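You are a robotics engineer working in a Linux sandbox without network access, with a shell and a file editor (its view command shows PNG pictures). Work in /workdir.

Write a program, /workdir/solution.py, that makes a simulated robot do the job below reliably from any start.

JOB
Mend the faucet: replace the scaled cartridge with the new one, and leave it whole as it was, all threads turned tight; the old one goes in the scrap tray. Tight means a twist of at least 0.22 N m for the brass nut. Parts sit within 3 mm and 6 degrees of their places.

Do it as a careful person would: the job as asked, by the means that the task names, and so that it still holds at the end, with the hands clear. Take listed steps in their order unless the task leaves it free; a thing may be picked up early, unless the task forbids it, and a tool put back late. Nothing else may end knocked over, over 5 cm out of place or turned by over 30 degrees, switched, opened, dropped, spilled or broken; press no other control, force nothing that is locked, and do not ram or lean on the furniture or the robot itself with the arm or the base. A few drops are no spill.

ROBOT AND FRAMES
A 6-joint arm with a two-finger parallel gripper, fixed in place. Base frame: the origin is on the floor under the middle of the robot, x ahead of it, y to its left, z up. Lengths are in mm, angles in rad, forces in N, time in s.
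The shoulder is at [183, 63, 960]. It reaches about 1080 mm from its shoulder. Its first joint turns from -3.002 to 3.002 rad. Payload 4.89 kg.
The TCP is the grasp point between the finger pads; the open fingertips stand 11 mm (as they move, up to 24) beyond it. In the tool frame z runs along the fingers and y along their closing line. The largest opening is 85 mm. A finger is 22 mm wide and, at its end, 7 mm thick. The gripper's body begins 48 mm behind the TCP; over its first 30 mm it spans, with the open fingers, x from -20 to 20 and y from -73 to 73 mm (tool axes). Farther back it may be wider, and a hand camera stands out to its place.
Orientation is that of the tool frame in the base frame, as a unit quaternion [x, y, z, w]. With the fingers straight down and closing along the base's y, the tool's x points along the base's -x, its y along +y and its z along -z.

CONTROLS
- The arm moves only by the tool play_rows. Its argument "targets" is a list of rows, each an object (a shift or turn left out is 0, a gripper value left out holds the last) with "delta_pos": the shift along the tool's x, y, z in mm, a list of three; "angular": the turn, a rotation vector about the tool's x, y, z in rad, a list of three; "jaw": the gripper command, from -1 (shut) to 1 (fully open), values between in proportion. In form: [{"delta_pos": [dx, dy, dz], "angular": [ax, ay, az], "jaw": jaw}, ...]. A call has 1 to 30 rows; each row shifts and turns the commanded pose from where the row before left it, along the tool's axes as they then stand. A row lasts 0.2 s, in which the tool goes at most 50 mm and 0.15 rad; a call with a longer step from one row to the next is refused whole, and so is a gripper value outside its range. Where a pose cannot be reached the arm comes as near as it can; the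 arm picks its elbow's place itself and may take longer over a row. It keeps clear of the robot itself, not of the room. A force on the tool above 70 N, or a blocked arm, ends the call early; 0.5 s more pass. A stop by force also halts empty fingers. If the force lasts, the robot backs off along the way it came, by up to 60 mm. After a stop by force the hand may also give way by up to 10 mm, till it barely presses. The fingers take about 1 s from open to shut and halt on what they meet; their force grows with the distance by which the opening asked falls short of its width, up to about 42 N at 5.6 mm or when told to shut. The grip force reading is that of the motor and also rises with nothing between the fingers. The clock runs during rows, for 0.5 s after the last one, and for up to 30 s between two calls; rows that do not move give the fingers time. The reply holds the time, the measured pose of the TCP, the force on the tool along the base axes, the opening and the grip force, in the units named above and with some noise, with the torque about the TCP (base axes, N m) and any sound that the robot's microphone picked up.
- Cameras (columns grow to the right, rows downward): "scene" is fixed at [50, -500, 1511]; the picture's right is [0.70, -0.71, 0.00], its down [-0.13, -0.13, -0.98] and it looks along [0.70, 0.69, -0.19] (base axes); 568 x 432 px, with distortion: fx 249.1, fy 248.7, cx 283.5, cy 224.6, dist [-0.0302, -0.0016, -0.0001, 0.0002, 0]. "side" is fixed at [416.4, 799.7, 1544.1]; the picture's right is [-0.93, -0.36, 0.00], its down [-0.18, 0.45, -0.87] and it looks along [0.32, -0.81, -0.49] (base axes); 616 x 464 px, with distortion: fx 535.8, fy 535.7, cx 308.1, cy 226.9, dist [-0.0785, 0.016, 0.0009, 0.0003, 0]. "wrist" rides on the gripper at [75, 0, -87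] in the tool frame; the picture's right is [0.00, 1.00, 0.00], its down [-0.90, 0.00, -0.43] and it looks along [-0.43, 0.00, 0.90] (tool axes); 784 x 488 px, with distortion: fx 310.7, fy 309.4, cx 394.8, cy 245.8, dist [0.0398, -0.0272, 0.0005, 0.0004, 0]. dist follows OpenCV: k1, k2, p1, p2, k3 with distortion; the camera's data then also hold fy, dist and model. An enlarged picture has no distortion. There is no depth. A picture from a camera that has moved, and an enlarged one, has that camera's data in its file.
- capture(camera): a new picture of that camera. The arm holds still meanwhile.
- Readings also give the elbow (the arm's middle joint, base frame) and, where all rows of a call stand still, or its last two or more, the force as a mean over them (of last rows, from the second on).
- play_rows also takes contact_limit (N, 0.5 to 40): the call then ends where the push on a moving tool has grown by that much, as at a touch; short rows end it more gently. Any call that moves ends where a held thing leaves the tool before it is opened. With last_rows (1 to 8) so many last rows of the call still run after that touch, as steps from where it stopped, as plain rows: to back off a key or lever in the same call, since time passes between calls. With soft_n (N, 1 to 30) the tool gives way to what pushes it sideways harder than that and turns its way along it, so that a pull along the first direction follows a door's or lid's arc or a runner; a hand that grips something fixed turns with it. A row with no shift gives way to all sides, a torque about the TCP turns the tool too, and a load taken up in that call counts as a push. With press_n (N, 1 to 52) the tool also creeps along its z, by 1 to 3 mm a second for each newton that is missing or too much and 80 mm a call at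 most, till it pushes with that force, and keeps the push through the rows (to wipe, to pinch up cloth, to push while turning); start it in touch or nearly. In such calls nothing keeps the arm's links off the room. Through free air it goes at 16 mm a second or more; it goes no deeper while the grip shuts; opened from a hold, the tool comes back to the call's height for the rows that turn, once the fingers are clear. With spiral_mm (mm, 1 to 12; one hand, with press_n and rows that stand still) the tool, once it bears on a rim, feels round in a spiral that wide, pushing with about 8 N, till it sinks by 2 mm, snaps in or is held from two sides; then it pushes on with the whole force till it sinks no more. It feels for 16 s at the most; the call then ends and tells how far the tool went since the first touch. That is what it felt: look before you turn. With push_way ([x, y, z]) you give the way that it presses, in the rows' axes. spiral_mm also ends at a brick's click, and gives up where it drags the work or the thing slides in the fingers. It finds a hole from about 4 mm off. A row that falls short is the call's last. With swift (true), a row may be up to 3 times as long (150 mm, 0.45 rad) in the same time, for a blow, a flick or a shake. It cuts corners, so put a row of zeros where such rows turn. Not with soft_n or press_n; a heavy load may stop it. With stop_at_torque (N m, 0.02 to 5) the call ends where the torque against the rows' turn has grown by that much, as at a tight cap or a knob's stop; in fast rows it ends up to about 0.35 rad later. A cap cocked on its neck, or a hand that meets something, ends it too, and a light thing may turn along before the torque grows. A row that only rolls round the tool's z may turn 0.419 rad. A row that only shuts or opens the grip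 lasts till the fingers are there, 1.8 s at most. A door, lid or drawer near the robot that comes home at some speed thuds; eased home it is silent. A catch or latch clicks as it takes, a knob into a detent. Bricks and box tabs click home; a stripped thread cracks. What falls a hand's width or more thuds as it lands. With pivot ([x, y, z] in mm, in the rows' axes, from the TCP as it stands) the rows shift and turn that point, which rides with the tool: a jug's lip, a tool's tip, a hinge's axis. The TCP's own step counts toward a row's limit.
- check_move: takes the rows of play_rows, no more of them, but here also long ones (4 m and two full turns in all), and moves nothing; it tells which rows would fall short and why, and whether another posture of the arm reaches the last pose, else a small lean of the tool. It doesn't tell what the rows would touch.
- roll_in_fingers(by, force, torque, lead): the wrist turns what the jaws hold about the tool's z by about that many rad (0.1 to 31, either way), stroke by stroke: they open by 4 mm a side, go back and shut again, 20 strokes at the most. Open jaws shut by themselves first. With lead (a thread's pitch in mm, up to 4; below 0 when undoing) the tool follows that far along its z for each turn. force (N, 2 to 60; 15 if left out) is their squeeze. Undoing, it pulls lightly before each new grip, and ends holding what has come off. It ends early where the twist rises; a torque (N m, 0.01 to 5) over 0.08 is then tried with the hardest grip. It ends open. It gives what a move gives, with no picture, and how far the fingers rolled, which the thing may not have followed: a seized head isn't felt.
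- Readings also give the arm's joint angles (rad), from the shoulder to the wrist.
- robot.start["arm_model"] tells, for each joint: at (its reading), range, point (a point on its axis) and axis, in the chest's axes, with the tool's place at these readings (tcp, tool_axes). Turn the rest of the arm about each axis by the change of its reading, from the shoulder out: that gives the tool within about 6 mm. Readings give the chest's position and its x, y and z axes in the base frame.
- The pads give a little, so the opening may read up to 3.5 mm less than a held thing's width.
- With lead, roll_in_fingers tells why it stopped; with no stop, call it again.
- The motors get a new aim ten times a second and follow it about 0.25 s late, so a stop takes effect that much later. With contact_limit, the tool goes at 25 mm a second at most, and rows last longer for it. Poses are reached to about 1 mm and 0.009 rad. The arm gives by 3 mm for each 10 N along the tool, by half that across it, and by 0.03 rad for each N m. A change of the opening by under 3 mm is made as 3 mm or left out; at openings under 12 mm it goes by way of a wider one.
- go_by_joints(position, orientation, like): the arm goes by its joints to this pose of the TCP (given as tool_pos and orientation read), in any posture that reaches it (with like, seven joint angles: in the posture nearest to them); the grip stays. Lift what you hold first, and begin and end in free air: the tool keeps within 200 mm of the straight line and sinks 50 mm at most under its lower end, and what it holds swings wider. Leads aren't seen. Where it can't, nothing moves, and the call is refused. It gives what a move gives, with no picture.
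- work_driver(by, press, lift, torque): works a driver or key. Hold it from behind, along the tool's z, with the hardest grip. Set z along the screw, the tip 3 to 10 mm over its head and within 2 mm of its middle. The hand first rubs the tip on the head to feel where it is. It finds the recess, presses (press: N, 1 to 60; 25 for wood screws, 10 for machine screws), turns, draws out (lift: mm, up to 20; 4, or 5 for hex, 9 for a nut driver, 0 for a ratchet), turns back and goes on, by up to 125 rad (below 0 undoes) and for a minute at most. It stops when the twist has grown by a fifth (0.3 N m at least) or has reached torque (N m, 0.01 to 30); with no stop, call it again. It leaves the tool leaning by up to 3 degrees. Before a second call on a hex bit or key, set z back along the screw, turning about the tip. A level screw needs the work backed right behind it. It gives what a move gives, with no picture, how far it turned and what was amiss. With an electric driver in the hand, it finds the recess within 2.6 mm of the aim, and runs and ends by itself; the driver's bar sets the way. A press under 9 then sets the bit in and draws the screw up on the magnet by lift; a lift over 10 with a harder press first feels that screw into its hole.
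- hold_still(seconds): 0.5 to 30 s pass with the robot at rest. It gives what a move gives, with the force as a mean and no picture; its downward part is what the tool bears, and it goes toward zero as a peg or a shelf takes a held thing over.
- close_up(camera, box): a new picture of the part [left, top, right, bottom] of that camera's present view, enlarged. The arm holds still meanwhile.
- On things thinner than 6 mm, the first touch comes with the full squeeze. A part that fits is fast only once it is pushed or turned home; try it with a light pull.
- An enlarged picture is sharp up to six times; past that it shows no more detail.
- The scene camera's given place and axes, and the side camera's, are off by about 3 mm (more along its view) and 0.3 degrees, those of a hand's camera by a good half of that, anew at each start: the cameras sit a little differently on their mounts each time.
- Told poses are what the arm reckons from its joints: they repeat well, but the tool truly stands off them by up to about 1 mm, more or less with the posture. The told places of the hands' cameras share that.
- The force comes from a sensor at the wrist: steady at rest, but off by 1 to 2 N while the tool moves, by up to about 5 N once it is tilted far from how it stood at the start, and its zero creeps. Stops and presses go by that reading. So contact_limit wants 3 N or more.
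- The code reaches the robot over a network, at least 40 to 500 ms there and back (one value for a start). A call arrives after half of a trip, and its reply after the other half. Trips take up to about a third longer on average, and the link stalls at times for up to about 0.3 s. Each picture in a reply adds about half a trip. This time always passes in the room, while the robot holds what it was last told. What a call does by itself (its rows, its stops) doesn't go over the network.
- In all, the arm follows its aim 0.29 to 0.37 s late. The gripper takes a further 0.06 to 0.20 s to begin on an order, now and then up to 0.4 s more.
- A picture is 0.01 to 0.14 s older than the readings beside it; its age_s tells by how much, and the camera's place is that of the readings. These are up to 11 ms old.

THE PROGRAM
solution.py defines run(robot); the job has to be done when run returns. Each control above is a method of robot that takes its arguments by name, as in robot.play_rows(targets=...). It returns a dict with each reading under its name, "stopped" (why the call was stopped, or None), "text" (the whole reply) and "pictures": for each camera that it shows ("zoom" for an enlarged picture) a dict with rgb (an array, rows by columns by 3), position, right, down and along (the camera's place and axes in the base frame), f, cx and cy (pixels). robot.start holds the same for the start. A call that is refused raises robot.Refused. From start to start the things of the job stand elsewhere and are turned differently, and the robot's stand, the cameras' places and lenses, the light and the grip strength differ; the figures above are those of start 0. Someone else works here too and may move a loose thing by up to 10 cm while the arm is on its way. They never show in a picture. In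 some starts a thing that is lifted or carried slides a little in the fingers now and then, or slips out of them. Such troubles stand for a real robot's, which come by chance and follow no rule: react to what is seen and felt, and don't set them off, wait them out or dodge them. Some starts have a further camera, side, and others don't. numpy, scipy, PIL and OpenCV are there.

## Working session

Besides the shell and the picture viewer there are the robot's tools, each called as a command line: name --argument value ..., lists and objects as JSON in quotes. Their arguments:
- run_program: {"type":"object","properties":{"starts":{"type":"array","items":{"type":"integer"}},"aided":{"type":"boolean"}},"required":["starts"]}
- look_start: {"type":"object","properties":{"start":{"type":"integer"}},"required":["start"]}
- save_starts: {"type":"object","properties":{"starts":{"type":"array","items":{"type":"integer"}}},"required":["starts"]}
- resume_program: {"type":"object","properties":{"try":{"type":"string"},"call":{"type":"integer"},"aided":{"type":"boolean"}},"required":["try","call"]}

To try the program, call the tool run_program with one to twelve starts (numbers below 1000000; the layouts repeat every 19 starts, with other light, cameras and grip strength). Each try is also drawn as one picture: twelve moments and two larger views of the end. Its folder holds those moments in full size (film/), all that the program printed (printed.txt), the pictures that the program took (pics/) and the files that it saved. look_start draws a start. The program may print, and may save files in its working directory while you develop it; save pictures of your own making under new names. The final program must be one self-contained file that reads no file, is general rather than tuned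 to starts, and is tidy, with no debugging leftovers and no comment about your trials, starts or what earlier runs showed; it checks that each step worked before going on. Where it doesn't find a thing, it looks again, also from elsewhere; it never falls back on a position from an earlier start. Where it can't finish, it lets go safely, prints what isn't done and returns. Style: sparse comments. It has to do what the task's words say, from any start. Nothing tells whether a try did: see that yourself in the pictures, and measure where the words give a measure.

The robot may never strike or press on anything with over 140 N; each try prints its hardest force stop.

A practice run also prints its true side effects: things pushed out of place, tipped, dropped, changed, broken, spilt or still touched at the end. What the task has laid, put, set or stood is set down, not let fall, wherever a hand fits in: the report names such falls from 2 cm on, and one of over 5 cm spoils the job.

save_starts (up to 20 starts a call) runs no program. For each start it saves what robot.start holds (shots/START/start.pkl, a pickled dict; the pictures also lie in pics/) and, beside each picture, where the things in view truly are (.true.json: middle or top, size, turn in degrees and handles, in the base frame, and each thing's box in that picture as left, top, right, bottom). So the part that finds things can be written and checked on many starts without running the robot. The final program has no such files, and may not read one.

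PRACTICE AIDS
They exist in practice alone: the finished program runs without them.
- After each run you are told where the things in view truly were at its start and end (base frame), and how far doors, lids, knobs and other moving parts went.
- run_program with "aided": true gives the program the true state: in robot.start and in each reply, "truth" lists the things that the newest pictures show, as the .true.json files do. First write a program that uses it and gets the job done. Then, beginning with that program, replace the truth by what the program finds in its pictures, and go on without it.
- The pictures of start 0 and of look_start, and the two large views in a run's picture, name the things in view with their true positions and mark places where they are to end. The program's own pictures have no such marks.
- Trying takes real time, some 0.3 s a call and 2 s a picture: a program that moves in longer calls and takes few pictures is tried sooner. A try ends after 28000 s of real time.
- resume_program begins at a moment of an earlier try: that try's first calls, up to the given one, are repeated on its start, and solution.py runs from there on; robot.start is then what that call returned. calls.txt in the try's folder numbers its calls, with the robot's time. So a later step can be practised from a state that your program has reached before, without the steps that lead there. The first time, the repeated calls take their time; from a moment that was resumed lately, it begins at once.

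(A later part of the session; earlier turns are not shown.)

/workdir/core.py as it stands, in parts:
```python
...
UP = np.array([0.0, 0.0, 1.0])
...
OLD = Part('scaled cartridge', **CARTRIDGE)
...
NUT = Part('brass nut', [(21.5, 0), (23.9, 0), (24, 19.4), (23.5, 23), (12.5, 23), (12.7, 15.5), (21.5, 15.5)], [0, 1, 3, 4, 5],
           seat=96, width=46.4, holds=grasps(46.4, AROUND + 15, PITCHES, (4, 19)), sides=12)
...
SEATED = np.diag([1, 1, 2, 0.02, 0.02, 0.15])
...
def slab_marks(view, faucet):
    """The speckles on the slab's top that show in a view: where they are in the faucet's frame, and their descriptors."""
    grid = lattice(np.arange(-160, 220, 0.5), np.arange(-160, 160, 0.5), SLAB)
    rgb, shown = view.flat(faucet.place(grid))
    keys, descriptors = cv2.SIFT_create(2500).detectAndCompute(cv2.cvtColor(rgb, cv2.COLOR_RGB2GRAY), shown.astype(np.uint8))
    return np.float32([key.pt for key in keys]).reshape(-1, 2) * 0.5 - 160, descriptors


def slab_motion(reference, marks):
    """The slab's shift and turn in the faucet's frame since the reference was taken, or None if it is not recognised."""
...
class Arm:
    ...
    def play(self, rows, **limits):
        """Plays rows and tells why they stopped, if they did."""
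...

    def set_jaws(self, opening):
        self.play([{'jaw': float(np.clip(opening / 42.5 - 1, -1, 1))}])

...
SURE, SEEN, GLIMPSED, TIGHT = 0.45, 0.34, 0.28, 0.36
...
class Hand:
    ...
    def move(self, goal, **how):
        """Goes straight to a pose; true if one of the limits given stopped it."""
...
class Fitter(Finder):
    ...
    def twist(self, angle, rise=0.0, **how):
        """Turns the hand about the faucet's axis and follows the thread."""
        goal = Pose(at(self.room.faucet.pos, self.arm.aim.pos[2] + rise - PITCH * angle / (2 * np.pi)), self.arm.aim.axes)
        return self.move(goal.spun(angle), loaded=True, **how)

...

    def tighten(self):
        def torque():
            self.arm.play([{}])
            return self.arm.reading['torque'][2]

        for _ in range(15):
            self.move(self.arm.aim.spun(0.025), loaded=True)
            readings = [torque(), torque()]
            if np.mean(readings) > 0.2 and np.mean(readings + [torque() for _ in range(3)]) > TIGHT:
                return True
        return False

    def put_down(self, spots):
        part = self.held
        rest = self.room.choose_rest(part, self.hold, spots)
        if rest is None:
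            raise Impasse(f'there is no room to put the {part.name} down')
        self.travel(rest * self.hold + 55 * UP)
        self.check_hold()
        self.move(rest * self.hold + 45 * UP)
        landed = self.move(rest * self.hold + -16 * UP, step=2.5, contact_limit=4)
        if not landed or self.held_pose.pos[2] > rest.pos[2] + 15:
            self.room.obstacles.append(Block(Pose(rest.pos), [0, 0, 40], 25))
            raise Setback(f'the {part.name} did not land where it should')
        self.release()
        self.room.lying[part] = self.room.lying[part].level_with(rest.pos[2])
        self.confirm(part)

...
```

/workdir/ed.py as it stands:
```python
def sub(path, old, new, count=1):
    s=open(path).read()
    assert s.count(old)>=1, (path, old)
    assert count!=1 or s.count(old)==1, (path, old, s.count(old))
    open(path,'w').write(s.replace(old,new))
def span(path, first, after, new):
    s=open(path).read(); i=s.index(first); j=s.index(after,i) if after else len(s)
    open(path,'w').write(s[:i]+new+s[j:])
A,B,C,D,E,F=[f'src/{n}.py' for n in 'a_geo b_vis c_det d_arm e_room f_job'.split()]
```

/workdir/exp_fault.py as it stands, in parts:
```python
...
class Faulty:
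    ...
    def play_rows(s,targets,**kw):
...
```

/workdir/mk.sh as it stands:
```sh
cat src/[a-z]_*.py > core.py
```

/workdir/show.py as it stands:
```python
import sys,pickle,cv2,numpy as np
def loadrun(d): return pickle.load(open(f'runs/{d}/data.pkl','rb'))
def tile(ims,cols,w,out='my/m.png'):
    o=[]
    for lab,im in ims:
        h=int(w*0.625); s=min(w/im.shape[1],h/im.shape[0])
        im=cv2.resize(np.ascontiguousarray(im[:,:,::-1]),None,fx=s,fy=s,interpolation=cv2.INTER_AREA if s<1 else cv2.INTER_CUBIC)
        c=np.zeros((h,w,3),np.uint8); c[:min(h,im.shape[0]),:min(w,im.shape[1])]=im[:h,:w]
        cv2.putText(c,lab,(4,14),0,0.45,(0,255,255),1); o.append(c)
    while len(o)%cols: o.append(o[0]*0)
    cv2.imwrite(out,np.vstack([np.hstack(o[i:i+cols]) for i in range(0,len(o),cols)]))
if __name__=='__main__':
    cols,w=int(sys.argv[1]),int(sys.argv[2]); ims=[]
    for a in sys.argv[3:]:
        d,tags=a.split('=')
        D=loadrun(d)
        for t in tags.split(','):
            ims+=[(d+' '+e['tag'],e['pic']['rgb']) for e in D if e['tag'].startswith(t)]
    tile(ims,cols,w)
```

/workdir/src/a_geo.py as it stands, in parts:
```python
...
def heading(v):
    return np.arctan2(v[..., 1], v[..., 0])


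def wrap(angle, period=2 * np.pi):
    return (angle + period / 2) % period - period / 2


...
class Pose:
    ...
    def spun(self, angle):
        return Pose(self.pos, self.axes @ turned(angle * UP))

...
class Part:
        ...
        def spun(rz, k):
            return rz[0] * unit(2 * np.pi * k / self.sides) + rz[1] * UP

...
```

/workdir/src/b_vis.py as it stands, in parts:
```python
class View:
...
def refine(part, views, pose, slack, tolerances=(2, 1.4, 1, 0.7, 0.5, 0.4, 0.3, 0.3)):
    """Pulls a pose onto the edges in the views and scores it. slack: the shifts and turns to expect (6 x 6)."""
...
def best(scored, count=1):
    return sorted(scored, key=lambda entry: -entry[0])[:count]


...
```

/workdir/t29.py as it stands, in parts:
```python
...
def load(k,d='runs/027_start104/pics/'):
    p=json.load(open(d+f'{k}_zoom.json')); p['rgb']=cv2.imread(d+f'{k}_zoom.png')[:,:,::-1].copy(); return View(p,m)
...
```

```bash
cd /workdir; grep -n -A40 "> screw_on" runs/028_start104/log.txt | sed 's/  */ /g; s/p=.*Tz/Tz/; s/\[.mean.*//' | cut -c1-110 | sed -n 14,36p; cat > solution.py <<'EOF'
import numpy as np, pickle
def run(robot):
    out=[]
    def note(tag,n=6):
        T=[robot.play_rows(targets=[{}]) for _ in range(n)]
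        p=robot.close_up(camera='wrist',box=[200,20,590,263+60])
        out.append((tag,[t['torque'][2] for t in T],T[-1]['orientation'],T[-1]['tool_pos'],T[-1]['opening'],p['pictures']['zoom'],T[-1]['text']))
    note('start')
    for i in range(9):
        robot.play_rows(targets=[{'angular':[0,0,0.025]}]); note(f'in{i}')
    robot.play_rows(targets=[{'jaw':0.4}]); note('open')
    robot.play_rows(targets=[{'jaw':-1}]); note('shut')
    for i in range(14):
        robot.play_rows(targets=[{'angular':[0,0,-0.02]}]); note(f'out{i}')
    pickle.dump(out,open('tq.pkl','wb'))
EOF
```

```text
444- TRUE brass nut [661.0, 562.0, 991.0] yaw 52.0 tilt 0 [979.0, 1002.0]
445- #237 8r {'stop_at_torque': 0.4} t=440.3 Tz=0.03 op=46.4 gf=42.7 j6=2.618 
446- TRUE brass nut [661.0, 562.0, 990.0] yaw -11.0 tilt 0 [979.0, 1002.0]
447- #238 1r t=442.0 Tz=0.0 op=58.9 gf=0.0 j6=2.621 
448- #239 1r t=442.9 Tz=0.0 op=58.9 gf=0.0 j6=2.613 
449- #240 14r t=446.3 Tz=0.01 op=58.9 gf=0.0 j6=-2.625 
450- #241 1r t=448.3 Tz=0.0 op=46.4 gf=42.6 j6=-2.623 
451- #242 30r {'stop_at_torque': 0.4} t=455.0 Tz=-0.02 op=46.4 gf=43.2 j6=1.515 
452- TRUE brass nut [661.0, 562.0, 989.0] yaw 112.0 tilt 0 [977.0, 1001.0]
453- #243 8r {'stop_at_torque': 0.4} t=457.2 Tz=-0.03 op=46.4 gf=43.1 j6=2.621 
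454- TRUE brass nut [661.0, 562.0, 989.0] yaw 48.0 tilt 0 [977.0, 1000.0]
455- #244 1r t=459.3 Tz=0.01 op=58.9 gf=0.0 j6=2.627 
456- #245 1r t=460.2 Tz=0.0 op=58.9 gf=0.0 j6=2.618 
457- #246 14r t=463.6 Tz=0.0 op=58.9 gf=0.1 j6=-2.621 
458- #247 1r t=465.5 Tz=0.05 op=46.4 gf=43.3 j6=-2.621 
459- #248 14r {'stop_at_torque': 0.4} t=468.9 Tz=-0.01 op=46.4 gf=42.9 j6=-0.7 
460- TRUE brass nut [661.0, 562.0, 988.0] yaw -62.0 tilt 0 [976.0, 1000.0]
461- #249 30r {'stop_at_torque': 0.25} t=475.6 Tz=-0.04 op=46.4 gf=43.2 j6=0.194 
462- TRUE brass nut [661.0, 562.0, 988.0] yaw -113.0 tilt 0 [976.0, 999.0]
463- #250 30r {'stop_at_torque': 0.25} t=482.3 Tz=0.03 op=46.4 gf=43.0 j6=1.089 
464- TRUE brass nut [661.0, 562.0, 987.0] yaw -164.0 tilt 0 [976.0, 999.0]
465- #251 30r {'stop_at_torque': 0.25} t=483.9 Tz=-0.12 op=46.4 gf=43.3 j6=1.197 ['stopped in row 5: the torqu
466- TRUE brass nut [661.0, 562.0, 987.0] yaw -170.0 tilt 0 [976.0, 999.0]
```

resume_program --try "runs/028_start104" --call 251

```text
start 104: the program ran to its end; ended at 647 s after 207 calls; force stops 0; side effects: faucet nut is still touched; picture: runs/030_start104/film.png
truly, at the start (base frame, mm): new cartridge middle [795.0, 464.0, 917.0], turned -53.0 degrees; faucet dome middle [661.0, 562.0, 990.0], turned -45.0 degrees; faucet lever middle [637.0, 586.0, 1034.0], turned -45.0 degrees; scaled cartridge middle [661.0, 562.0, 995.0], turned -45.0 degrees; scrap tray top [428.0, 774.0, 884.0], turned 45.0 degrees
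truly, at the end (base frame, mm): new cartridge middle [662.0, 562.0, 995.0], turned 82.0 degrees; faucet dome middle [854.0, 299.0, 896.0], turned -141.0 degrees; brass nut middle [661.0, 562.0, 987.0], turned -166.0 degrees; faucet lever middle [752.0, 363.0, 898.0], turned -29.0 degrees; scaled cartridge middle [412.0, 760.0, 921.0], turned -28.0 degrees; scrap tray top [428.0, 774.0, 884.0], turned 45.0 degrees; kitchen faucet middle [616.0, 608.0, 942.0], turned -45.0 degrees; toe kick panel middle [756.0, 728.0, 888.0], turned -45.0 degrees; left batten screw middle [908.0, 554.0, 910.0], slid to 22.0 (shut 0.0, open 22.0); charged battery gauge button middle [779.0, 843.0, 895.0], slid to -0.0 (shut 0.0, open 2.0); scrap tray middle [428.0, 774.0, 894.0], turned 45.0 degrees; left cleat screw middle [987.0, 620.0, 932.0], slid to 0.0 (shut 0.0, open 22.0); salvaged batten middle [983.0, 474.0, 899.0], turned -47.0 degrees; glue block middle [608.0, 891.0, 897.0], turned -40.0 degrees; charged battery middle [811.0, 897.0, 906.0], turned -138.0 degrees; middle cleat screw middle [1061.0, 552.0, 932.0], slid to 0.0 (shut 0.0, open 22.0)
truly, parts that move: left batten screw slides from 0 (shut) to 22 (open) mm: 22 at the start, 22 to 22 on the way, 22 at the end; charged battery gauge button slides from 0 (shut) to 2 (open) mm: -0 at the start, -0 to -0 on the way, -0 at the end; left cleat screw slides from 0 (shut) to 22 (open) mm: 0 at the start, 0 to 0 on the way, 0 at the end; glue gun trigger slides from 0 (shut) to 12 (open) mm: -0 at the start, -0 to -0 on the way, -0 at the end; impact driver chuck turns from 0 (shut) to 360 (open) degrees: 0 at the start, 0 to 0 on the way, 0 at the end; vice jaw slides from 0 (shut) to 80 (open) mm: -0 at the start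, -0 to -0 on the way, -0 at the end; vice screw bar turns from 0 (shut) to 200 (open) degrees: -0 at the start, -0 to -0 on the way, -0 at the end; glue gun switch turns from -25 (shut) to 25 (open) degrees: -25 at the start, -25 to -25 on the way, -25 at the end
```

```bash
cd /workdir; ls runs/030_start104; cat > t35.py <<'EOF'
from dv2 import *
import sys
O=pickle.load(open(f'runs/{sys.argv[1]}/tq.pkl','rb')); D=loadrun('028_start104'); m=D[-1]['mount']; F=Pose(*D[38]['faucet'])
ref=None; p=None; h0=None
for tag,T,q,pos,op,pic,text in O:
    v=View(pic,m); v.screens=[(OLD,F+78*UP)]
    starts=[(F+96*UP).spun(a) for a in np.arange(0,.52,.1)] if p is None else [p.spun(a) for a in(-.03,0,.03)]
    s,p=best(refine(NUT,[v],x,SEATED) for x in starts)[0]
    mk=slab_marks(v,F); ref=ref or mk; mo=slab_motion(ref,mk)
    hand=heading(Rotation.from_quat(q).as_matrix()[:,0]); nut=heading(p.axes[:,0])
    if h0 is None: h0,n0=hand,nut
    sl=np.degrees(heading(mo.axes[:,0])) if mo else np.nan
    print(f'{tag:6} T {np.mean(T):5.2f} (first {np.mean(T[:2]):5.2f} last {np.mean(T[-3:]):5.2f}) hand {np.degrees(wrap(hand-h0)):6.1f} nut {np.degrees(wrap(nut-n0)):6.1f} slab {sl:5.1f} rel {np.degrees(wrap(nut-n0))-sl:6.1f} s {s:.2f} op {op}')
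print(O[5][6])
EOF
python t35.py 030_start104
```

```text
calls.txt
film
film.png
pics
printed.txt
solution.py
tq.pkl
start  T -0.11 (first -0.10 last -0.08) hand    0.0 nut    0.0 slab   0.0 rel    0.0 s 0.51 op 46.4
in0    T  0.02 (first  0.07 last -0.00) hand   -1.0 nut   -0.6 slab  -0.0 rel   -0.6 s 0.50 op 46.4
in1    T  0.03 (first  0.03 last  0.05) hand   -2.4 nut   -1.7 slab  -0.3 rel   -1.4 s 0.51 op 46.4
in2    T  0.17 (first  0.30 last  0.11) hand   -3.6 nut   -2.5 slab  -0.3 rel   -2.1 s 0.49 op 46.4
in3    T  0.29 (first  0.28 last  0.29) hand   -5.1 nut   -3.9 slab  -0.5 rel   -3.4 s 0.49 op 46.4
in4    T  0.36 (first  0.43 last  0.32) hand   -6.4 nut   -5.0 slab  -0.6 rel   -4.4 s 0.50 op 46.4
in5    T  0.45 (first  0.54 last  0.40) hand   -7.8 nut   -5.9 slab  -0.8 rel   -5.1 s 0.51 op 46.4
in6    T  0.53 (first  0.68 last  0.46) hand   -9.1 nut   -6.9 slab  -0.9 rel   -6.0 s 0.49 op 46.7
in7    T  0.56 (first  0.74 last  0.44) hand  -10.4 nut   -8.0 slab  -0.9 rel   -7.1 s 0.47 op 46.7
in8    T  0.59 (first  0.71 last  0.51) hand  -11.7 nut   -8.6 slab  -0.9 rel   -7.7 s 0.48 op 46.7
open   T -0.01 (first -0.01 last -0.01) hand  -12.6 nut   -9.1 slab  -0.9 rel   -8.2 s 0.46 op 60.0
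shut   T  0.25 (first  0.15 last  0.28) hand  -11.8 nut   -8.9 slab  -0.9 rel   -8.0 s 0.46 op 46.7
out0   T  0.20 (first  0.09 last  0.26) hand  -11.2 nut   -8.9 slab  -0.9 rel   -7.9 s 0.50 op 46.7
out1   T  0.03 (first -0.17 last  0.17) hand  -10.2 nut   -8.9 slab  -0.9 rel   -8.0 s 0.48 op 46.4
out2   T -0.14 (first -0.14 last -0.13) hand   -9.4 nut   -8.4 slab  -0.9 rel   -7.5 s 0.50 op 46.4
out3   T -0.18 (first -0.23 last -0.17) hand   -8.4 nut   -8.4 slab  -0.9 rel   -7.5 s 0.51 op 46.4
out4   T -0.37 (first -0.49 last -0.27) hand   -7.4 nut   -7.7 slab  -0.8 rel   -6.9 s 0.51 op 46.4
out5   T -0.42 (first -0.53 last -0.36) hand   -6.3 nut   -7.2 slab  -0.8 rel   -6.4 s 0.52 op 46.4
out6   T -0.34 (first -0.43 last -0.30) hand   -5.3 nut   -6.1 slab  -0.8 rel   -5.4 s 0.52 op 46.4
out7   T -0.40 (first -0.47 last -0.29) hand   -4.2 nut   -5.3 slab  -0.7 rel   -4.6 s 0.49 op 46.4
out8   T -0.28 (first -0.39 last -0.24) hand   -3.0 nut   -4.1 slab  -0.4 rel   -3.7 s 0.51 op 46.4
out9   T -0.35 (first -0.35 last -0.34) hand   -1.6 nut   -2.9 slab  -0.2 rel   -2.7 s 0.50 op 46.4
out10  T -0.20 (first -0.32 last -0.09) hand   -0.4 nut   -1.1 slab  -0.2 rel   -0.9 s 0.50 op 46.4
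out11  T -0.07 (first -0.12 last -0.01) hand    0.9 nut    0.4 slab  -0.2 rel    0.5 s 0.54 op 46.4
out12  T  0.01 (first -0.03 last  0.02) hand    2.3 nut    1.9 slab  -0.2 rel    2.1 s 0.53 op 46.4
out13  T -0.04 (first -0.03 last -0.03) hand    3.2 nut    3.0 slab  -0.2 rel    3.2 s 0.54 op 46.4
clock: 520.4
tool_pos: [660.3, 561.5, 999.9]
orientation: [0.347, 0.938, -0.003, 0.001]
wrist_force: [-3.0, -5.6, 0.5]
mean force: [-1.38, -4.91, 0.14]
torque: [-0.33, 0.67, 0.22]
opening: 46.4
grasp_force: 44.2
joint angles: [0.59, 0.853, 0.0, 0.71, 1.56, 1.576, 1.299]
elbow: [322.1, 184.0, 1239.0]
joints allow a turn about the tool's z of: [1.745, -4.363]
chest position: [0.0, 0.1, 960.0]
chest axes: [[1.0, 0.0, 0.0], [0.0, 1.0, 0.0001], [0.0, -0.0001, 1.0]]
```

```bash
cd /workdir; cat > solution.py <<'EOF'
import numpy as np, pickle
def run(robot):
    out=[]
    def note(tag,n=4):
        T=[robot.play_rows(targets=[{}]) for _ in range(n)]
        p=robot.close_up(camera='wrist',box=[200,20,590,263+60])
        out.append((tag,[t['torque'][2] for t in T],T[-1]['orientation'],T[-1]['tool_pos'],T[-1]['opening'],p['pictures']['zoom'],''))
        for t in T:
            if t.get('heard'): print(tag,t['heard'])
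    note('start')
    for i in range(16):
        r=robot.play_rows(targets=[{'angular':[0,0,0.04]}])
        if r.get('heard'): print(i,r['heard'])
        note(f'in{i}')
    robot.play_rows(targets=[{'jaw':0.4}]); note('open')
    pickle.dump(out,open('tq.pkl','wb'))
EOF
```

```text
(no output)
```

resume_program --try "runs/028_start104" --call 251

```text
start 104: the program ran to its end; ended at 562 s after 107 calls; force stops 0; side effects: none; picture: runs/031_start104/film.png
truly, at the start (base frame, mm): new cartridge middle [795.0, 464.0, 917.0], turned -53.0 degrees; faucet dome middle [661.0, 562.0, 990.0], turned -45.0 degrees; faucet lever middle [637.0, 586.0, 1034.0], turned -45.0 degrees; scaled cartridge middle [661.0, 562.0, 995.0], turned -45.0 degrees; scrap tray top [428.0, 774.0, 884.0], turned 45.0 degrees
truly, at the end (base frame, mm): new cartridge middle [660.0, 562.0, 995.0], turned 81.0 degrees; faucet dome middle [854.0, 299.0, 896.0], turned -141.0 degrees; brass nut middle [660.0, 561.0, 987.0], turned 178.0 degrees; faucet lever middle [752.0, 363.0, 898.0], turned -29.0 degrees; scaled cartridge middle [412.0, 760.0, 921.0], turned -28.0 degrees; scrap tray top [428.0, 774.0, 884.0], turned 45.0 degrees; kitchen faucet middle [615.0, 608.0, 942.0], turned -46.0 degrees; toe kick panel middle [756.0, 728.0, 888.0], turned -45.0 degrees; left batten screw middle [908.0, 554.0, 910.0], slid to 22.0 (shut 0.0, open 22.0); charged battery gauge button middle [779.0, 843.0, 895.0], slid to -0.0 (shut 0.0, open 2.0); scrap tray middle [428.0, 774.0, 894.0], turned 45.0 degrees; left cleat screw middle [987.0, 620.0, 932.0], slid to 0.0 (shut 0.0, open 22.0); glue block middle [608.0, 891.0, 897.0], turned -40.0 degrees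; salvaged batten middle [983.0, 474.0, 899.0], turned -47.0 degrees; charged battery middle [811.0, 897.0, 906.0], turned -138.0 degrees; middle cleat screw middle [1061.0, 552.0, 932.0], slid to 0.0 (shut 0.0, open 22.0)
truly, parts that move: left batten screw slides from 0 (shut) to 22 (open) mm: 22 at the start, 22 to 22 on the way, 22 at the end; charged battery gauge button slides from 0 (shut) to 2 (open) mm: -0 at the start, -0 to -0 on the way, -0 at the end; left cleat screw slides from 0 (shut) to 22 (open) mm: 0 at the start, 0 to 0 on the way, 0 at the end; middle cleat screw slides from 0 (shut) to 22 (open) mm: 0 at the start, 0 to 0 on the way, 0 at the end
```

```bash
cd /workdir; python t35.py 031_start104
```

```text
start  T -0.13 (first -0.10 last -0.11) hand    0.0 nut    0.0 slab   0.0 rel    0.0 s 0.50 op 46.4
in0    T  0.18 (first  0.18 last  0.13) hand   -1.8 nut   -1.7 slab  -0.1 rel   -1.7 s 0.50 op 46.4
in1    T  0.28 (first  0.40 last  0.22) hand   -4.0 nut   -3.2 slab  -0.1 rel   -3.1 s 0.50 op 46.4
in2    T  0.30 (first  0.32 last  0.27) hand   -6.1 nut   -4.7 slab  -0.5 rel   -4.2 s 0.49 op 46.4
in3    T  0.51 (first  0.54 last  0.47) hand   -8.2 nut   -6.3 slab  -0.7 rel   -5.6 s 0.46 op 46.7
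in4    T  0.58 (first  0.67 last  0.53) hand  -10.4 nut   -7.8 slab  -1.0 rel   -6.9 s 0.49 op 46.7
in5    T  0.87 (first  0.97 last  0.80) hand  -12.1 nut   -9.2 slab  -1.0 rel   -8.2 s 0.44 op 46.7
in6    T  0.76 (first  0.84 last  0.71) hand  -14.5 nut  -10.8 slab  -1.0 rel   -9.8 s 0.48 op 46.7
in7    T  0.65 (first  0.81 last  0.55) hand  -17.1 nut  -11.6 slab  -1.0 rel  -10.6 s 0.43 op 47.1
in8    T  0.45 (first  0.56 last  0.40) hand  -19.4 nut  -12.0 slab  -1.0 rel  -11.0 s 0.42 op 47.5
in9    T  0.46 (first  0.57 last  0.40) hand  -22.0 nut  -12.0 slab  -1.0 rel  -10.9 s 0.52 op 47.5
in10   T  0.41 (first  0.54 last  0.33) hand  -24.1 nut  -12.7 slab  -1.0 rel  -11.7 s 0.53 op 47.9
in11   T  0.44 (first  0.46 last  0.44) hand  -26.5 nut  -12.7 slab  -1.0 rel  -11.7 s 0.55 op 47.9
in12   T  0.33 (first  0.42 last  0.28) hand  -29.0 nut  -13.2 slab  -1.0 rel  -12.2 s 0.54 op 47.9
in13   T  0.15 (first  0.27 last  0.06) hand  -31.6 nut  -13.3 slab  -1.1 rel  -12.2 s 0.49 op 47.9
in14   T  0.15 (first  0.20 last  0.11) hand  -33.9 nut  -15.0 slab  -1.1 rel  -13.9 s 0.47 op 47.5
in15   T  0.01 (first  0.12 last -0.05) hand  -36.4 nut  -13.0 slab  -1.0 rel  -11.9 s 0.47 op 47.5
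open   T -0.01 (first -0.01 last -0.01) hand  -36.5 nut  -13.1 slab  -1.0 rel  -12.0 s 0.46 op 59.7
```

```bash
cd /workdir; python - <<'EOF'
from ed import *
span(F,"    def tighten(self):","    def put_down",'''    def tighten(self):
        """Turns on in small steps till the twist, which is noisy under load, has been high at several of them."""
        firm = 0
        for _ in range(15):
            self.move(self.arm.aim.spun(0.025), loaded=True)
            firm += np.mean([self.arm.twist() for _ in range(4)]) > TIGHT
            if firm == 4:
                break
        return firm > 1

''')
sub(D,"    def set_jaws(self, opening):","""    def twist(self):
        self.play([{}])
        return self.reading['torque'][2]

    def set_jaws(self, opening):""")
sub(D,"def twist(self):","def read_twist(self):")
sub(F,"self.arm.twist()","self.arm.read_twist()")
EOF
sh mk.sh; python -c "import core"; printf "import sys; sys.path.insert(0,'/workdir')\nfrom harness import run\n" > solution.py
```

```text
(no output)
```

run_program --starts '[109,110,111,112,113,114,115,116,117,118,119,120]' --aided true

```text
start 109: the program ran to its end; ended at 648 s after 350 calls; force stops 0; side effects: none; picture: runs/032_start109/film.png
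truly, at the start (base frame, mm): new cartridge middle [694.0, 258.0, 917.0], turned 135.0 degrees; faucet dome middle [626.0, 456.0, 990.0], turned -45.0 degrees; faucet lever middle [602.0, 480.0, 1034.0], turned -45.0 degrees; scrap tray top [392.0, 668.0, 884.0], turned 45.0 degrees
truly, at the end (base frame, mm): new cartridge middle [626.0, 457.0, 995.0], turned -70.0 degrees; faucet dome middle [626.0, 457.0, 990.0], turned -49.0 degrees; faucet lever middle [603.0, 481.0, 1034.0], turned -46.0 degrees; scaled cartridge middle [407.0, 685.0, 921.0], turned -28.0 degrees; scrap tray top [392.0, 668.0, 884.0], turned 45.0 degrees; kitchen faucet middle [580.0, 502.0, 942.0], turned -45.0 degrees
truly, parts that move: left batten screw slides from 0 (shut) to 22 (open) mm: 22 at the start, 22 to 22 on the way, 22 at the end; charged battery gauge button slides from 0 (shut) to 2 (open) mm: -0 at the start, -0 to -0 on the way, -0 at the end; glue gun trigger slides from 0 (shut) to 12 (open) mm: -0 at the start, -0 to -0 on the way, -0 at the end; impact driver chuck turns from 0 (shut) to 360 (open) degrees: 0 at the start, 0 to 0 on the way, 0 at the end; glue gun switch turns from -25 (shut) to 25 (open) degrees: -25 at the start, -25 to -25 on the way, -25 at the end; impact driver trigger slides from 0 (shut) to 7 (open) mm: -0 at the start, -0 to -0 on the way, -0 at the end; left cleat screw slides from 0 (shut) to 22 (open) mm: 0 at the start, 0 to 0 on the way, 0 at the end; middle cleat screw slides from 0 (shut) to 22 (open) mm: 0 at the start, 0 to 0 on the way, 0 at the end
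Trying again: the new cartridge slipped out of the fingers
Trying again: the lever slipped out of the fingers
The faucet is mended.

start 110: the program ran to its end; ended at 606 s after 312 calls; force stops 0; side effects: none; picture: runs/032_start110/film.png
truly, at the start (base frame, mm): new cartridge middle [709.0, 366.0, 917.0], turned 54.0 degrees; faucet dome middle [661.0, 492.0, 990.0], turned -45.0 degrees; faucet lever middle [637.0, 515.0, 1034.0], turned -45.0 degrees; scaled cartridge middle [661.0, 492.0, 995.0], turned -45.0 degrees; scrap tray top [428.0, 704.0, 884.0], turned 45.0 degrees
truly, at the end (base frame, mm): new cartridge middle [661.0, 491.0, 995.0], turned -174.0 degrees; faucet dome middle [661.0, 492.0, 990.0], turned -42.0 degrees; faucet lever middle [637.0, 515.0, 1034.0], turned -46.0 degrees; scaled cartridge middle [442.0, 718.0, 921.0], turned -30.0 degrees; scrap tray top [428.0, 704.0, 884.0], turned 45.0 degrees
truly, parts that move: left batten screw slides from 0 (shut) to 22 (open) mm: 22 at the start, 22 to 22 on the way, 22 at the end; charged battery gauge button slides from 0 (shut) to 2 (open) mm: -0 at the start, -0 to -0 on the way, -0 at the end; glue gun trigger slides from 0 (shut) to 12 (open) mm: -0 at the start, -0 to -0 on the way, -0 at the end; impact driver chuck turns from 0 (shut) to 360 (open) degrees: 0 at the start, 0 to 0 on the way, 0 at the end; impact driver trigger slides from 0 (shut) to 7 (open) mm: -0 at the start, -0 to -0 on the way, -0 at the end; left cleat screw slides from 0 (shut) to 22 (open) mm: 0 at the start, 0 to 0 on the way, 0 at the end; middle cleat screw slides from 0 (shut) to 22 (open) mm: 0 at the start, 0 to 0 on the way, 0 at the end; vice jaw slides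 from 0 (shut) to 80 (open) mm: -0 at the start, -0 to -0 on the way, -0 at the end
The faucet is mended.

start 111: the program ran to its end; ended at 616 s after 313 calls; force stops 0; side effects: none; picture: runs/032_start111/film.png
truly, at the start (base frame, mm): new cartridge middle [727.0, 494.0, 917.0], turned 104.0 degrees; faucet dome middle [555.0, 598.0, 990.0], turned -45.0 degrees; faucet lever middle [531.0, 621.0, 1034.0], turned -45.0 degrees; scaled cartridge middle [555.0, 598.0, 995.0], turned -45.0 degrees; scrap tray top [322.0, 810.0, 884.0], turned 45.0 degrees
truly, at the end (base frame, mm): new cartridge middle [555.0, 597.0, 995.0], turned -122.0 degrees; faucet dome middle [554.0, 597.0, 990.0], turned -46.0 degrees; faucet lever middle [531.0, 621.0, 1034.0], turned -45.0 degrees; scaled cartridge middle [306.0, 795.0, 921.0], turned -29.0 degrees; scrap tray top [322.0, 810.0, 884.0], turned 45.0 degrees
truly, parts that move: left batten screw slides from 0 (shut) to 22 (open) mm: 22 at the start, 22 to 22 on the way, 22 at the end; left cleat screw slides from 0 (shut) to 22 (open) mm: 0 at the start, 0 to 0 on the way, 0 at the end; middle cleat screw slides from 0 (shut) to 22 (open) mm: 0 at the start, 0 to 0 on the way, 0 at the end; glue gun trigger slides from 0 (shut) to 12 (open) mm: -0 at the start, -0 to -0 on the way, -0 at the end; impact driver chuck turns from 0 (shut) to 360 (open) degrees: 0 at the start, 0 to 0 on the way, 0 at the end; charged battery release button slides from 0 (shut) to 3 (open) mm: -0 at the start, -0 to -0 on the way, -0 at the end; vice jaw slides from 0 (shut) to 80 (open) mm: -0 at the start, -0 to -0 on the way, -0 at the end; vice screw bar turns from 0 (shut) to 200 (open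) degrees: -0 at the start, -0 to -0 on the way, -0 at the end
The faucet is mended.

start 112: the program ran to its end; ended at 1167 s after 563 calls; force stops 0; side effects: faucet dome on the floor; picture: runs/032_start112/film.png
truly, at the start (base frame, mm): new cartridge middle [786.0, 444.0, 917.0], turned -170.0 degrees; faucet dome middle [661.0, 492.0, 990.0], turned -45.0 degrees; faucet lever middle [637.0, 515.0, 1034.0], turned -45.0 degrees; scaled cartridge middle [661.0, 492.0, 995.0], turned -45.0 degrees; scrap tray top [428.0, 704.0, 884.0], turned 45.0 degrees
truly, at the end (base frame, mm): new cartridge middle [661.0, 491.0, 995.0], turned -36.0 degrees; faucet dome middle [742.0, -269.0, 16.0], turned 40.0 degrees; brass nut middle [661.0, 491.0, 987.0], turned 33.0 degrees; faucet lever middle [771.0, 323.0, 898.0], turned 0.0 degrees; scaled cartridge middle [442.0, 717.0, 921.0], turned -30.0 degrees; scrap tray top [428.0, 704.0, 884.0], turned 45.0 degrees
truly, parts that move: left batten screw slides from 0 (shut) to 22 (open) mm: 22 at the start, 22 to 22 on the way, 22 at the end; charged battery gauge button slides from 0 (shut) to 2 (open) mm: -0 at the start, -0 to -0 on the way, -0 at the end; glue gun trigger slides from 0 (shut) to 12 (open) mm: -0 at the start, -0 to -0 on the way, -0 at the end; impact driver chuck turns from 0 (shut) to 360 (open) degrees: 0 at the start, 0 to 0 on the way, 0 at the end; left cleat screw slides from 0 (shut) to 22 (open) mm: 0 at the start, 0 to 0 on the way, 0 at the end; middle cleat screw slides from 0 (shut) to 22 (open) mm: 0 at the start, 0 to 0 on the way, 0 at the end; vice jaw slides from 0 (shut) to 80 (open) mm: -0 at the start, -0 to -0 on the way, -0 at the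 end; vice screw bar turns from 0 (shut) to 200 (open) degrees: -0 at the start, -0 to -0 on the way, -0 at the end
Trying again: the dome slipped out of the fingers
Trying again: the dome slipped out of the fingers
Giving up: the dome was not found. Not done: fit the dome, fit the lever.

start 113: the program ran to its end; ended at 733 s after 367 calls; force stops 0; side effects: none; picture: runs/032_start113/film.png
truly, at the start (base frame, mm): new cartridge middle [828.0, 390.0, 917.0], turned 6.0 degrees; faucet dome middle [661.0, 491.0, 990.0], turned -45.0 degrees; faucet lever middle [637.0, 515.0, 1034.0], turned -45.0 degrees; scrap tray top [428.0, 704.0, 884.0], turned 45.0 degrees; vice screw bar middle [39.0, 675.0, 926.0], turned to -0.0 degrees (shut 0.0, open 200.0); vice jaw middle [92.0, 728.0, 950.0], slid to -0.0 (shut 0.0, open 80.0)
truly, at the end (base frame, mm): new cartridge middle [662.0, 491.0, 995.0], turned -159.0 degrees; faucet dome middle [661.0, 491.0, 990.0], turned 19.0 degrees; faucet lever middle [638.0, 516.0, 1034.0], turned -46.0 degrees; scaled cartridge middle [441.0, 717.0, 921.0], turned -27.0 degrees; scrap tray top [428.0, 704.0, 884.0], turned 45.0 degrees
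truly, parts that move: vice screw bar turns from 0 (shut) to 200 (open) degrees: -0 at the start, -0 to -0 on the way, -0 at the end; vice jaw slides from 0 (shut) to 80 (open) mm: -0 at the start, -0 to -0 on the way, -0 at the end; left batten screw slides from 0 (shut) to 22 (open) mm: 22 at the start, 22 to 22 on the way, 22 at the end; charged battery gauge button slides from 0 (shut) to 2 (open) mm: -0 at the start, -0 to -0 on the way, -0 at the end; left cleat screw slides from 0 (shut) to 22 (open) mm: 0 at the start, 0 to 0 on the way, 0 at the end; middle cleat screw slides from 0 (shut) to 22 (open) mm: 0 at the start, 0 to 0 on the way, 0 at the end; right cleat screw slides from 0 (shut) to 22 (open) mm: 0 at the start, 0 to 0 on the way, 0 at the end; impact driver chuck turns from 0 (shut) to 360 (open) degrees: 0 at the start, 0 to 0 on the way, 0 at the end
Trying again: the new cartridge slipped out of the fingers
Trying again: the dome slipped out of the fingers
The faucet is mended.

start 114: the program ran to its end; ended at 566 s after 315 calls; force stops 0; side effects: none; picture: runs/032_start114/film.png
truly, at the start (base frame, mm): new cartridge middle [738.0, -242.0, 917.0], turned 56.0 degrees; faucet dome middle [815.0, -70.0, 990.0], turned -90.0 degrees; faucet lever middle [815.0, -37.0, 1034.0], turned -90.0 degrees; scrap tray top [800.0, 245.0, 884.0], turned 0.0 degrees
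truly, at the end (base frame, mm): new cartridge middle [814.0, -71.0, 995.0], turned 145.0 degrees; faucet dome middle [815.0, -71.0, 990.0], turned -91.0 degrees; faucet lever middle [814.0, -37.0, 1034.0], turned -90.0 degrees; scaled cartridge middle [819.0, 245.0, 921.0], turned -90.0 degrees; scrap tray top [800.0, 245.0, 884.0], turned 0.0 degrees; kitchen faucet middle [815.0, -6.0, 942.0], turned -91.0 degrees
truly, parts that move: vice jaw slides from 0 (shut) to 80 (open) mm: -0 at the start, -0 to -0 on the way, -0 at the end; vice screw bar turns from 0 (shut) to 200 (open) degrees: -0 at the start, -0 to -0 on the way, -0 at the end; left batten screw slides from 0 (shut) to 22 (open) mm: 22 at the start, 22 to 22 on the way, 22 at the end; left cleat screw slides from 0 (shut) to 22 (open) mm: 0 at the start, 0 to 0 on the way, 0 at the end; middle cleat screw slides from 0 (shut) to 22 (open) mm: 0 at the start, 0 to 0 on the way, 0 at the end; glue gun trigger slides from 0 (shut) to 12 (open) mm: -0 at the start, -0 to -0 on the way, -0 at the end; impact driver chuck turns from 0 (shut) to 360 (open) degrees: 0 at the start, 0 to 0 on the way, 0 at the end; impact driver trigger slides from 0 (shut) to 7 (open) mm: -0 at the start, -0 to -0 on the way, -0 at the end
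The faucet is mended.

start 115: the program ran to its end; ended at 677 s after 325 calls; force stops 0; side effects: none; picture: runs/032_start115/film.png
truly, at the start (base frame, mm): new cartridge middle [810.0, -197.0, 917.0], turned 141.0 degrees; faucet dome middle [765.0, -70.0, 990.0], turned -90.0 degrees; faucet lever middle [765.0, -37.0, 1034.0], turned -90.0 degrees; scrap tray top [750.0, 245.0, 884.0], turned 0.0 degrees
truly, at the end (base frame, mm): new cartridge middle [765.0, -71.0, 995.0], turned -131.0 degrees; faucet dome middle [765.0, -70.0, 990.0], turned -89.0 degrees; faucet lever middle [765.0, -37.0, 1034.0], turned -91.0 degrees; scaled cartridge middle [770.0, 245.0, 921.0], turned -90.0 degrees; scrap tray top [750.0, 245.0, 884.0], turned 0.0 degrees; kitchen faucet middle [765.0, -6.0, 942.0], turned -90.0 degrees
truly, parts that move: vice jaw slides from 0 (shut) to 80 (open) mm: -0 at the start, -0 to -0 on the way, -0 at the end; vice screw bar turns from 0 (shut) to 200 (open) degrees: -0 at the start, -0 to -0 on the way, -0 at the end; left batten screw slides from 0 (shut) to 22 (open) mm: 22 at the start, 22 to 22 on the way, 22 at the end; charged battery gauge button slides from 0 (shut) to 2 (open) mm: -0 at the start, -0 to -0 on the way, -0 at the end; left cleat screw slides from 0 (shut) to 22 (open) mm: 0 at the start, 0 to 0 on the way, 0 at the end; middle cleat screw slides from 0 (shut) to 22 (open) mm: 0 at the start, 0 to 0 on the way, 0 at the end; right batten screw slides from 0 (shut) to 22 (open) mm: 22 at the start, 22 to 22 on the way, 22 at the end; right cleat screw slides from 0 (shut) to 22 (open) mm: 0 at the start, 0 to 0 on the way, 0 at the end
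The faucet is mended.

start 116: the program ran to its end; ended at 652 s after 317 calls; force stops 0; side effects: none; picture: runs/032_start116/film.png
truly, at the start (base frame, mm): new cartridge middle [756.0, 399.0, 917.0], turned -156.0 degrees; faucet dome middle [661.0, 492.0, 990.0], turned -45.0 degrees; faucet lever middle [637.0, 515.0, 1034.0], turned -45.0 degrees; scaled cartridge middle [661.0, 492.0, 995.0], turned -45.0 degrees; scrap tray top [428.0, 704.0, 884.0], turned 45.0 degrees
truly, at the end (base frame, mm): new cartridge middle [660.0, 491.0, 995.0], turned -24.0 degrees; faucet dome middle [659.0, 491.0, 990.0], turned -42.0 degrees; faucet lever middle [636.0, 514.0, 1034.0], turned -45.0 degrees; scaled cartridge middle [442.0, 719.0, 921.0], turned -27.0 degrees; scrap tray top [428.0, 704.0, 884.0], turned 45.0 degrees
truly, parts that move: left batten screw slides from 0 (shut) to 22 (open) mm: 22 at the start, 22 to 22 on the way, 22 at the end; charged battery gauge button slides from 0 (shut) to 2 (open) mm: -0 at the start, -0 to -0 on the way, -0 at the end; glue gun trigger slides from 0 (shut) to 12 (open) mm: -0 at the start, -0 to -0 on the way, -0 at the end; impact driver chuck turns from 0 (shut) to 360 (open) degrees: 0 at the start, 0 to 0 on the way, 0 at the end; glue gun switch turns from -25 (shut) to 25 (open) degrees: -25 at the start, -25 to -25 on the way, -25 at the end; left cleat screw slides from 0 (shut) to 22 (open) mm: 0 at the start, 0 to 0 on the way, 0 at the end; middle cleat screw slides from 0 (shut) to 22 (open) mm: 0 at the start, 0 to 0 on the way, 0 at the end; vice jaw slides from 0 (shut) to 80 (open) mm: -0 at the start, -0 to -0 on the way, -0 at the end
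The faucet is mended.

start 117: the program ran to its end; ended at 788 s after 415 calls; force stops 0; side effects: none; picture: runs/032_start117/film.png
truly, at the start (base frame, mm): new cartridge middle [721.0, 461.0, 917.0], turned -66.0 degrees; faucet dome middle [590.0, 492.0, 990.0], turned -45.0 degrees; faucet lever middle [566.0, 515.0, 1034.0], turned -45.0 degrees; scaled cartridge middle [590.0, 492.0, 995.0], turned -45.0 degrees; scrap tray top [357.0, 704.0, 884.0], turned 45.0 degrees
truly, at the end (base frame, mm): new cartridge middle [590.0, 491.0, 995.0], turned 69.0 degrees; faucet dome middle [590.0, 491.0, 990.0], turned -45.0 degrees; faucet lever middle [566.0, 515.0, 1034.0], turned -46.0 degrees; scaled cartridge middle [364.0, 711.0, 921.0], turned -30.0 degrees; scrap tray top [357.0, 704.0, 884.0], turned 45.0 degrees; kitchen faucet middle [544.0, 537.0, 942.0], turned -45.0 degrees
truly, parts that move: left batten screw slides from 0 (shut) to 22 (open) mm: 22 at the start, 22 to 22 on the way, 22 at the end; charged battery gauge button slides from 0 (shut) to 2 (open) mm: -0 at the start, -0 to -0 on the way, -0 at the end; glue gun trigger slides from 0 (shut) to 12 (open) mm: -0 at the start, -0 to -0 on the way, -0 at the end; impact driver chuck turns from 0 (shut) to 360 (open) degrees: 0 at the start, 0 to 0 on the way, 0 at the end; glue gun switch turns from -25 (shut) to 25 (open) degrees: -25 at the start, -25 to -25 on the way, -25 at the end; left cleat screw slides from 0 (shut) to 22 (open) mm: 0 at the start, 0 to 0 on the way, 0 at the end; middle cleat screw slides from 0 (shut) to 22 (open) mm: 0 at the start, 0 to 0 on the way, 0 at the end; vice jaw slides from 0 (shut) to 80 (open) mm: -0 at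 the start, -0 to -0 on the way, -0 at the end
Trying again: the lever did not go home
Trying again: the lever did not go home
The faucet is mended.

start 118: the program ran to its end; ended at 658 s after 320 calls; force stops 0; side effects: none; picture: runs/032_start118/film.png
truly, at the start (base frame, mm): new cartridge middle [812.0, 423.0, 917.0], turned 167.0 degrees; faucet dome middle [696.0, 527.0, 990.0], turned -45.0 degrees; faucet lever middle [673.0, 551.0, 1034.0], turned -45.0 degrees; scaled cartridge middle [696.0, 527.0, 995.0], turned -45.0 degrees; scrap tray top [463.0, 739.0, 884.0], turned 45.0 degrees
truly, at the end (base frame, mm): new cartridge middle [697.0, 527.0, 995.0], turned -57.0 degrees; faucet dome middle [697.0, 527.0, 990.0], turned -46.0 degrees; faucet lever middle [673.0, 551.0, 1034.0], turned -45.0 degrees; scaled cartridge middle [449.0, 724.0, 921.0], turned -31.0 degrees; scrap tray top [463.0, 739.0, 884.0], turned 45.0 degrees
truly, parts that move: left batten screw slides from 0 (shut) to 22 (open) mm: 22 at the start, 22 to 22 on the way, 22 at the end; charged battery gauge button slides from 0 (shut) to 2 (open) mm: -0 at the start, -0 to -0 on the way, -0 at the end; glue gun trigger slides from 0 (shut) to 12 (open) mm: -0 at the start, -0 to -0 on the way, -0 at the end; vice jaw slides from 0 (shut) to 80 (open) mm: -0 at the start, -0 to -0 on the way, -0 at the end; middle cleat screw slides from 0 (shut) to 22 (open) mm: 0 at the start, 0 to 0 on the way, 0 at the end; vice screw bar turns from 0 (shut) to 200 (open) degrees: -0 at the start, -0 to -0 on the way, -0 at the end; left cleat screw slides from 0 (shut) to 22 (open) mm: 0 at the start, 0 to 0 on the way, 0 at the end; right cleat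 screw slides from 0 (shut) to 22 (open) mm: 0 at the start, 0 to 0 on the way, 0 at the end
The faucet is mended.

start 119: the program ran to its end; ended at 643 s after 323 calls; force stops 0; side effects: none; picture: runs/032_start119/film.png
truly, at the start (base frame, mm): new cartridge middle [414.0, -635.0, 917.0], turned 127.0 degrees; faucet dome middle [456.0, -484.0, 990.0], turned -135.0 degrees; faucet lever middle [480.0, -460.0, 1034.0], turned -135.0 degrees; scaled cartridge middle [456.0, -484.0, 995.0], turned -135.0 degrees; scrap tray top [668.0, -251.0, 884.0], turned -45.0 degrees; kitchen faucet middle [502.0, -438.0, 942.0], turned -135.0 degrees
truly, at the end (base frame, mm): new cartridge middle [455.0, -484.0, 995.0], turned 173.0 degrees; faucet dome middle [456.0, -485.0, 990.0], turned -134.0 degrees; faucet lever middle [480.0, -461.0, 1034.0], turned -136.0 degrees; scaled cartridge middle [684.0, -266.0, 921.0], turned -120.0 degrees; scrap tray top [668.0, -251.0, 884.0], turned -45.0 degrees; kitchen faucet middle [502.0, -438.0, 942.0], turned -135.0 degrees
truly, parts that move: left batten screw slides from 0 (shut) to 22 (open) mm: 22 at the start, 22 to 22 on the way, 22 at the end; charged battery gauge button slides from 0 (shut) to 2 (open) mm: -0 at the start, -0 to -0 on the way, -0 at the end; glue gun trigger slides from 0 (shut) to 12 (open) mm: -0 at the start, -0 to -0 on the way, -0 at the end; impact driver chuck turns from 0 (shut) to 360 (open) degrees: 0 at the start, 0 to 0 on the way, 0 at the end; glue gun switch turns from -25 (shut) to 25 (open) degrees: -25 at the start, -25 to -25 on the way, -25 at the end; cordless drill chuck turns from 0 (shut) to 360 (open) degrees: 0 at the start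, 0 to 0 on the way, 0 at the end; left cleat screw slides from 0 (shut) to 22 (open) mm: 0 at the start, 0 to 0 on the way, 0 at the end; middle cleat screw slides from 0 (shut) to 22 (open) mm: 0 at the start, 0 to 0 on the way, 0 at the end
The faucet is mended.

start 120: the program ran to its end; ended at 576 s after 319 calls; force stops 0; side effects: none; picture: runs/032_start120/film.png
truly, at the start (base frame, mm): new cartridge middle [448.0, 384.0, 917.0], turned 134.0 degrees; faucet dome middle [520.0, 491.0, 990.0], turned -45.0 degrees; faucet lever middle [496.0, 515.0, 1034.0], turned -45.0 degrees; scrap tray top [286.0, 704.0, 884.0], turned 45.0 degrees
truly, at the end (base frame, mm): new cartridge middle [520.0, 491.0, 995.0], turned -92.0 degrees; faucet dome middle [519.0, 491.0, 990.0], turned -45.0 degrees; faucet lever middle [496.0, 515.0, 1034.0], turned -47.0 degrees; scaled cartridge middle [301.0, 719.0, 921.0], turned -31.0 degrees; scrap tray top [286.0, 704.0, 884.0], turned 45.0 degrees; kitchen faucet middle [474.0, 537.0, 942.0], turned -46.0 degrees
truly, parts that move: left batten screw slides from 0 (shut) to 22 (open) mm: 22 at the start, 22 to 22 on the way, 22 at the end; charged battery gauge button slides from 0 (shut) to 2 (open) mm: -0 at the start, -0 to -0 on the way, -0 at the end; left cleat screw slides from 0 (shut) to 22 (open) mm: 0 at the start, 0 to 0 on the way, 0 at the end; middle cleat screw slides from 0 (shut) to 22 (open) mm: 0 at the start, 0 to 0 on the way, 0 at the end; glue gun trigger slides from 0 (shut) to 12 (open) mm: -0 at the start, -0 to -0 on the way, -0 at the end; impact driver chuck turns from 0 (shut) to 360 (open) degrees: 0 at the start, 0 to 0 on the way, 0 at the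 end; glue gun switch turns from -25 (shut) to 25 (open) degrees: -25 at the start, -25 to -25 on the way, -25 at the end; impact driver trigger slides from 0 (shut) to 7 (open) mm: -0 at the start, -0 to -0 on the way, -0 at the end
The faucet is mended.
```

```bash
cd /workdir; grep -n "TRUE faucet dome\|> put_down\|choose_rest\|! put_down\|! insert\|> insert\|choose_hold <\|study (0.[3-9]" runs/032_start112/log.txt | sed -n '/dome/,$p' | sed 's/  */ /g' | cut -c1-120 | tail -42; grep -B7 "! put_down\|! insert" runs/032_start112/log.txt | grep "#" | sed 's/  */ /g; s/F=.*op/op/' | cut -c1-170
```

```text
121: < choose_rest <[853. 227.3 880. ] tilt 0 yaw 120.0> 0.2s
123: TRUE faucet dome [661.0, 492.0, 1066.0] yaw -45.0 tilt 0 [1050.0, 1082.0]
125: TRUE faucet dome [853.0, 227.0, 1067.0] yaw -61.0 tilt 0 [1051.0, 1083.0]
127: TRUE faucet dome [853.0, 227.0, 952.0] yaw -61.0 tilt 0 [935.0, 968.0]
133: TRUE faucet dome [854.0, 227.0, 942.0] yaw -61.0 tilt 0 [926.0, 958.0]
135: TRUE faucet dome [854.0, 227.0, 896.0] yaw -61.0 tilt 0 [880.0, 912.0]
154: < choose_hold <[ 0. 0. 25.5] tilt 180 yaw 45.0> 0.1s
203: > put_down [(206, 3)]
204: < choose_rest <[925. 155.3 880. ] tilt 0 yaw 150.0> 0.2s
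240: < choose_hold <[ 0. 0. 62.1] tilt 180 yaw 60.0> 0.1s
249: > put_down [(77, 3)]
250: < choose_rest <[441.7 717.1 884. ] tilt 0 yaw 150.0> 0.1s
279: < choose_hold <[ 0. 0. 62.1] tilt 180 yaw 150.0> 0.1s
292: > insert new cartridge
328: < choose_hold <[ 0. 0. 25.5] tilt 180 yaw 45.0> 0.1s
341: > insert brass nut
457: < choose_hold <[ 0. 0. 25.1] tilt 180 yaw 60.0> 0.1s
469: TRUE faucet dome [854.0, 227.0, 951.0] yaw -61.0 tilt 0 [934.0, 967.0]
470: > insert dome
472: TRUE faucet dome [854.0, 227.0, 1065.0] yaw -61.0 tilt 0 [1049.0, 1081.0]
474: TRUE faucet dome [829.0, 160.0, 906.0] yaw 36.0 tilt 153 [874.0, 937.0]
475: ! insert Setback('the dome slipped out of the fingers')
518: < study (0.60, <[814.7 131.2 911.9] tilt 180 yaw 1.8>) 1.5s
520: < choose_hold <[-5.5 3.2 3.1] tilt 30 yaw 150.0> 6.8s
531: TRUE faucet dome [815.0, 132.0, 896.0] yaw 1.0 tilt 180 [880.0, 912.0]
533: TRUE faucet dome [792.0, 117.0, 944.0] yaw 1.0 tilt 180 [928.0, 960.0]
534: > put_down [(206, 3)]
535: < choose_rest <[853. 211.3 907.5] tilt 90 yaw 180.0> 0.6s
537: TRUE faucet dome [792.0, 117.0, 1008.0] yaw 1.0 tilt 180 [992.0, 1024.0]
539: TRUE faucet dome [853.0, 227.0, 1013.0] yaw -179.0 tilt 91 [975.0, 1050.0]
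541: TRUE faucet dome [853.0, 226.0, 961.0] yaw -179.0 tilt 91 [923.0, 999.0]
547: TRUE faucet dome [853.0, 226.0, 952.0] yaw -179.0 tilt 90 [914.0, 990.0]
549: TRUE faucet dome [853.0, 227.0, 907.0] yaw -179.0 tilt 90 [869.0, 945.0]
552: TRUE faucet dome [851.0, 227.0, 908.0] yaw 180.0 tilt 90 [870.0, 945.0]
560: < choose_hold <[-7.7 4.5 27. ] tilt 135 yaw 150.0> 0.9s
574: TRUE faucet dome [834.0, 259.0, 945.0] yaw 180.0 tilt 90 [908.0, 983.0]
575: > put_down [(206, 3)]
576: < choose_rest <[853. 227.3 880. ] tilt 0 yaw 30.0> 0.2s
578: TRUE faucet dome [815.0, 253.0, 1008.0] yaw 180.0 tilt 90 [971.0, 1046.0]
580: TRUE faucet dome [702.0, -206.0, 68.0] yaw 2.0 tilt 58 [30.0, 105.0]
581: TRUE faucet dome [742.0, -269.0, 16.0] yaw 40.0 tilt 180 [0.0, 32.0]
582: ! put_down Setback('the dome slipped out of the fingers')
 #276 11r {'contact_limit': 15} t=518.7 p=[853.9, 226.7, 960.5] op=54.2 gf=18.6 j6=0.117 
 #277 4r t=520.5 p=[854.0, 227.3, 1075.2] op=54.2 gf=18.5 j6=0.119 
 #278 11r t=521.8 p=[800.8, 300.0, 1075.4] opped in row 4: the held thing left the tool; the commanded pose is ']
 #330 2r t=620.7 p=[815.4, 264.1, 1017.9] op=54.2 gf=18.7 j6=-1.07 
 #331 20r t=624.7 p=[838.8, 234.2, 1018.3] opped in row 17: the held thing left the tool; the commanded pose is']
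```

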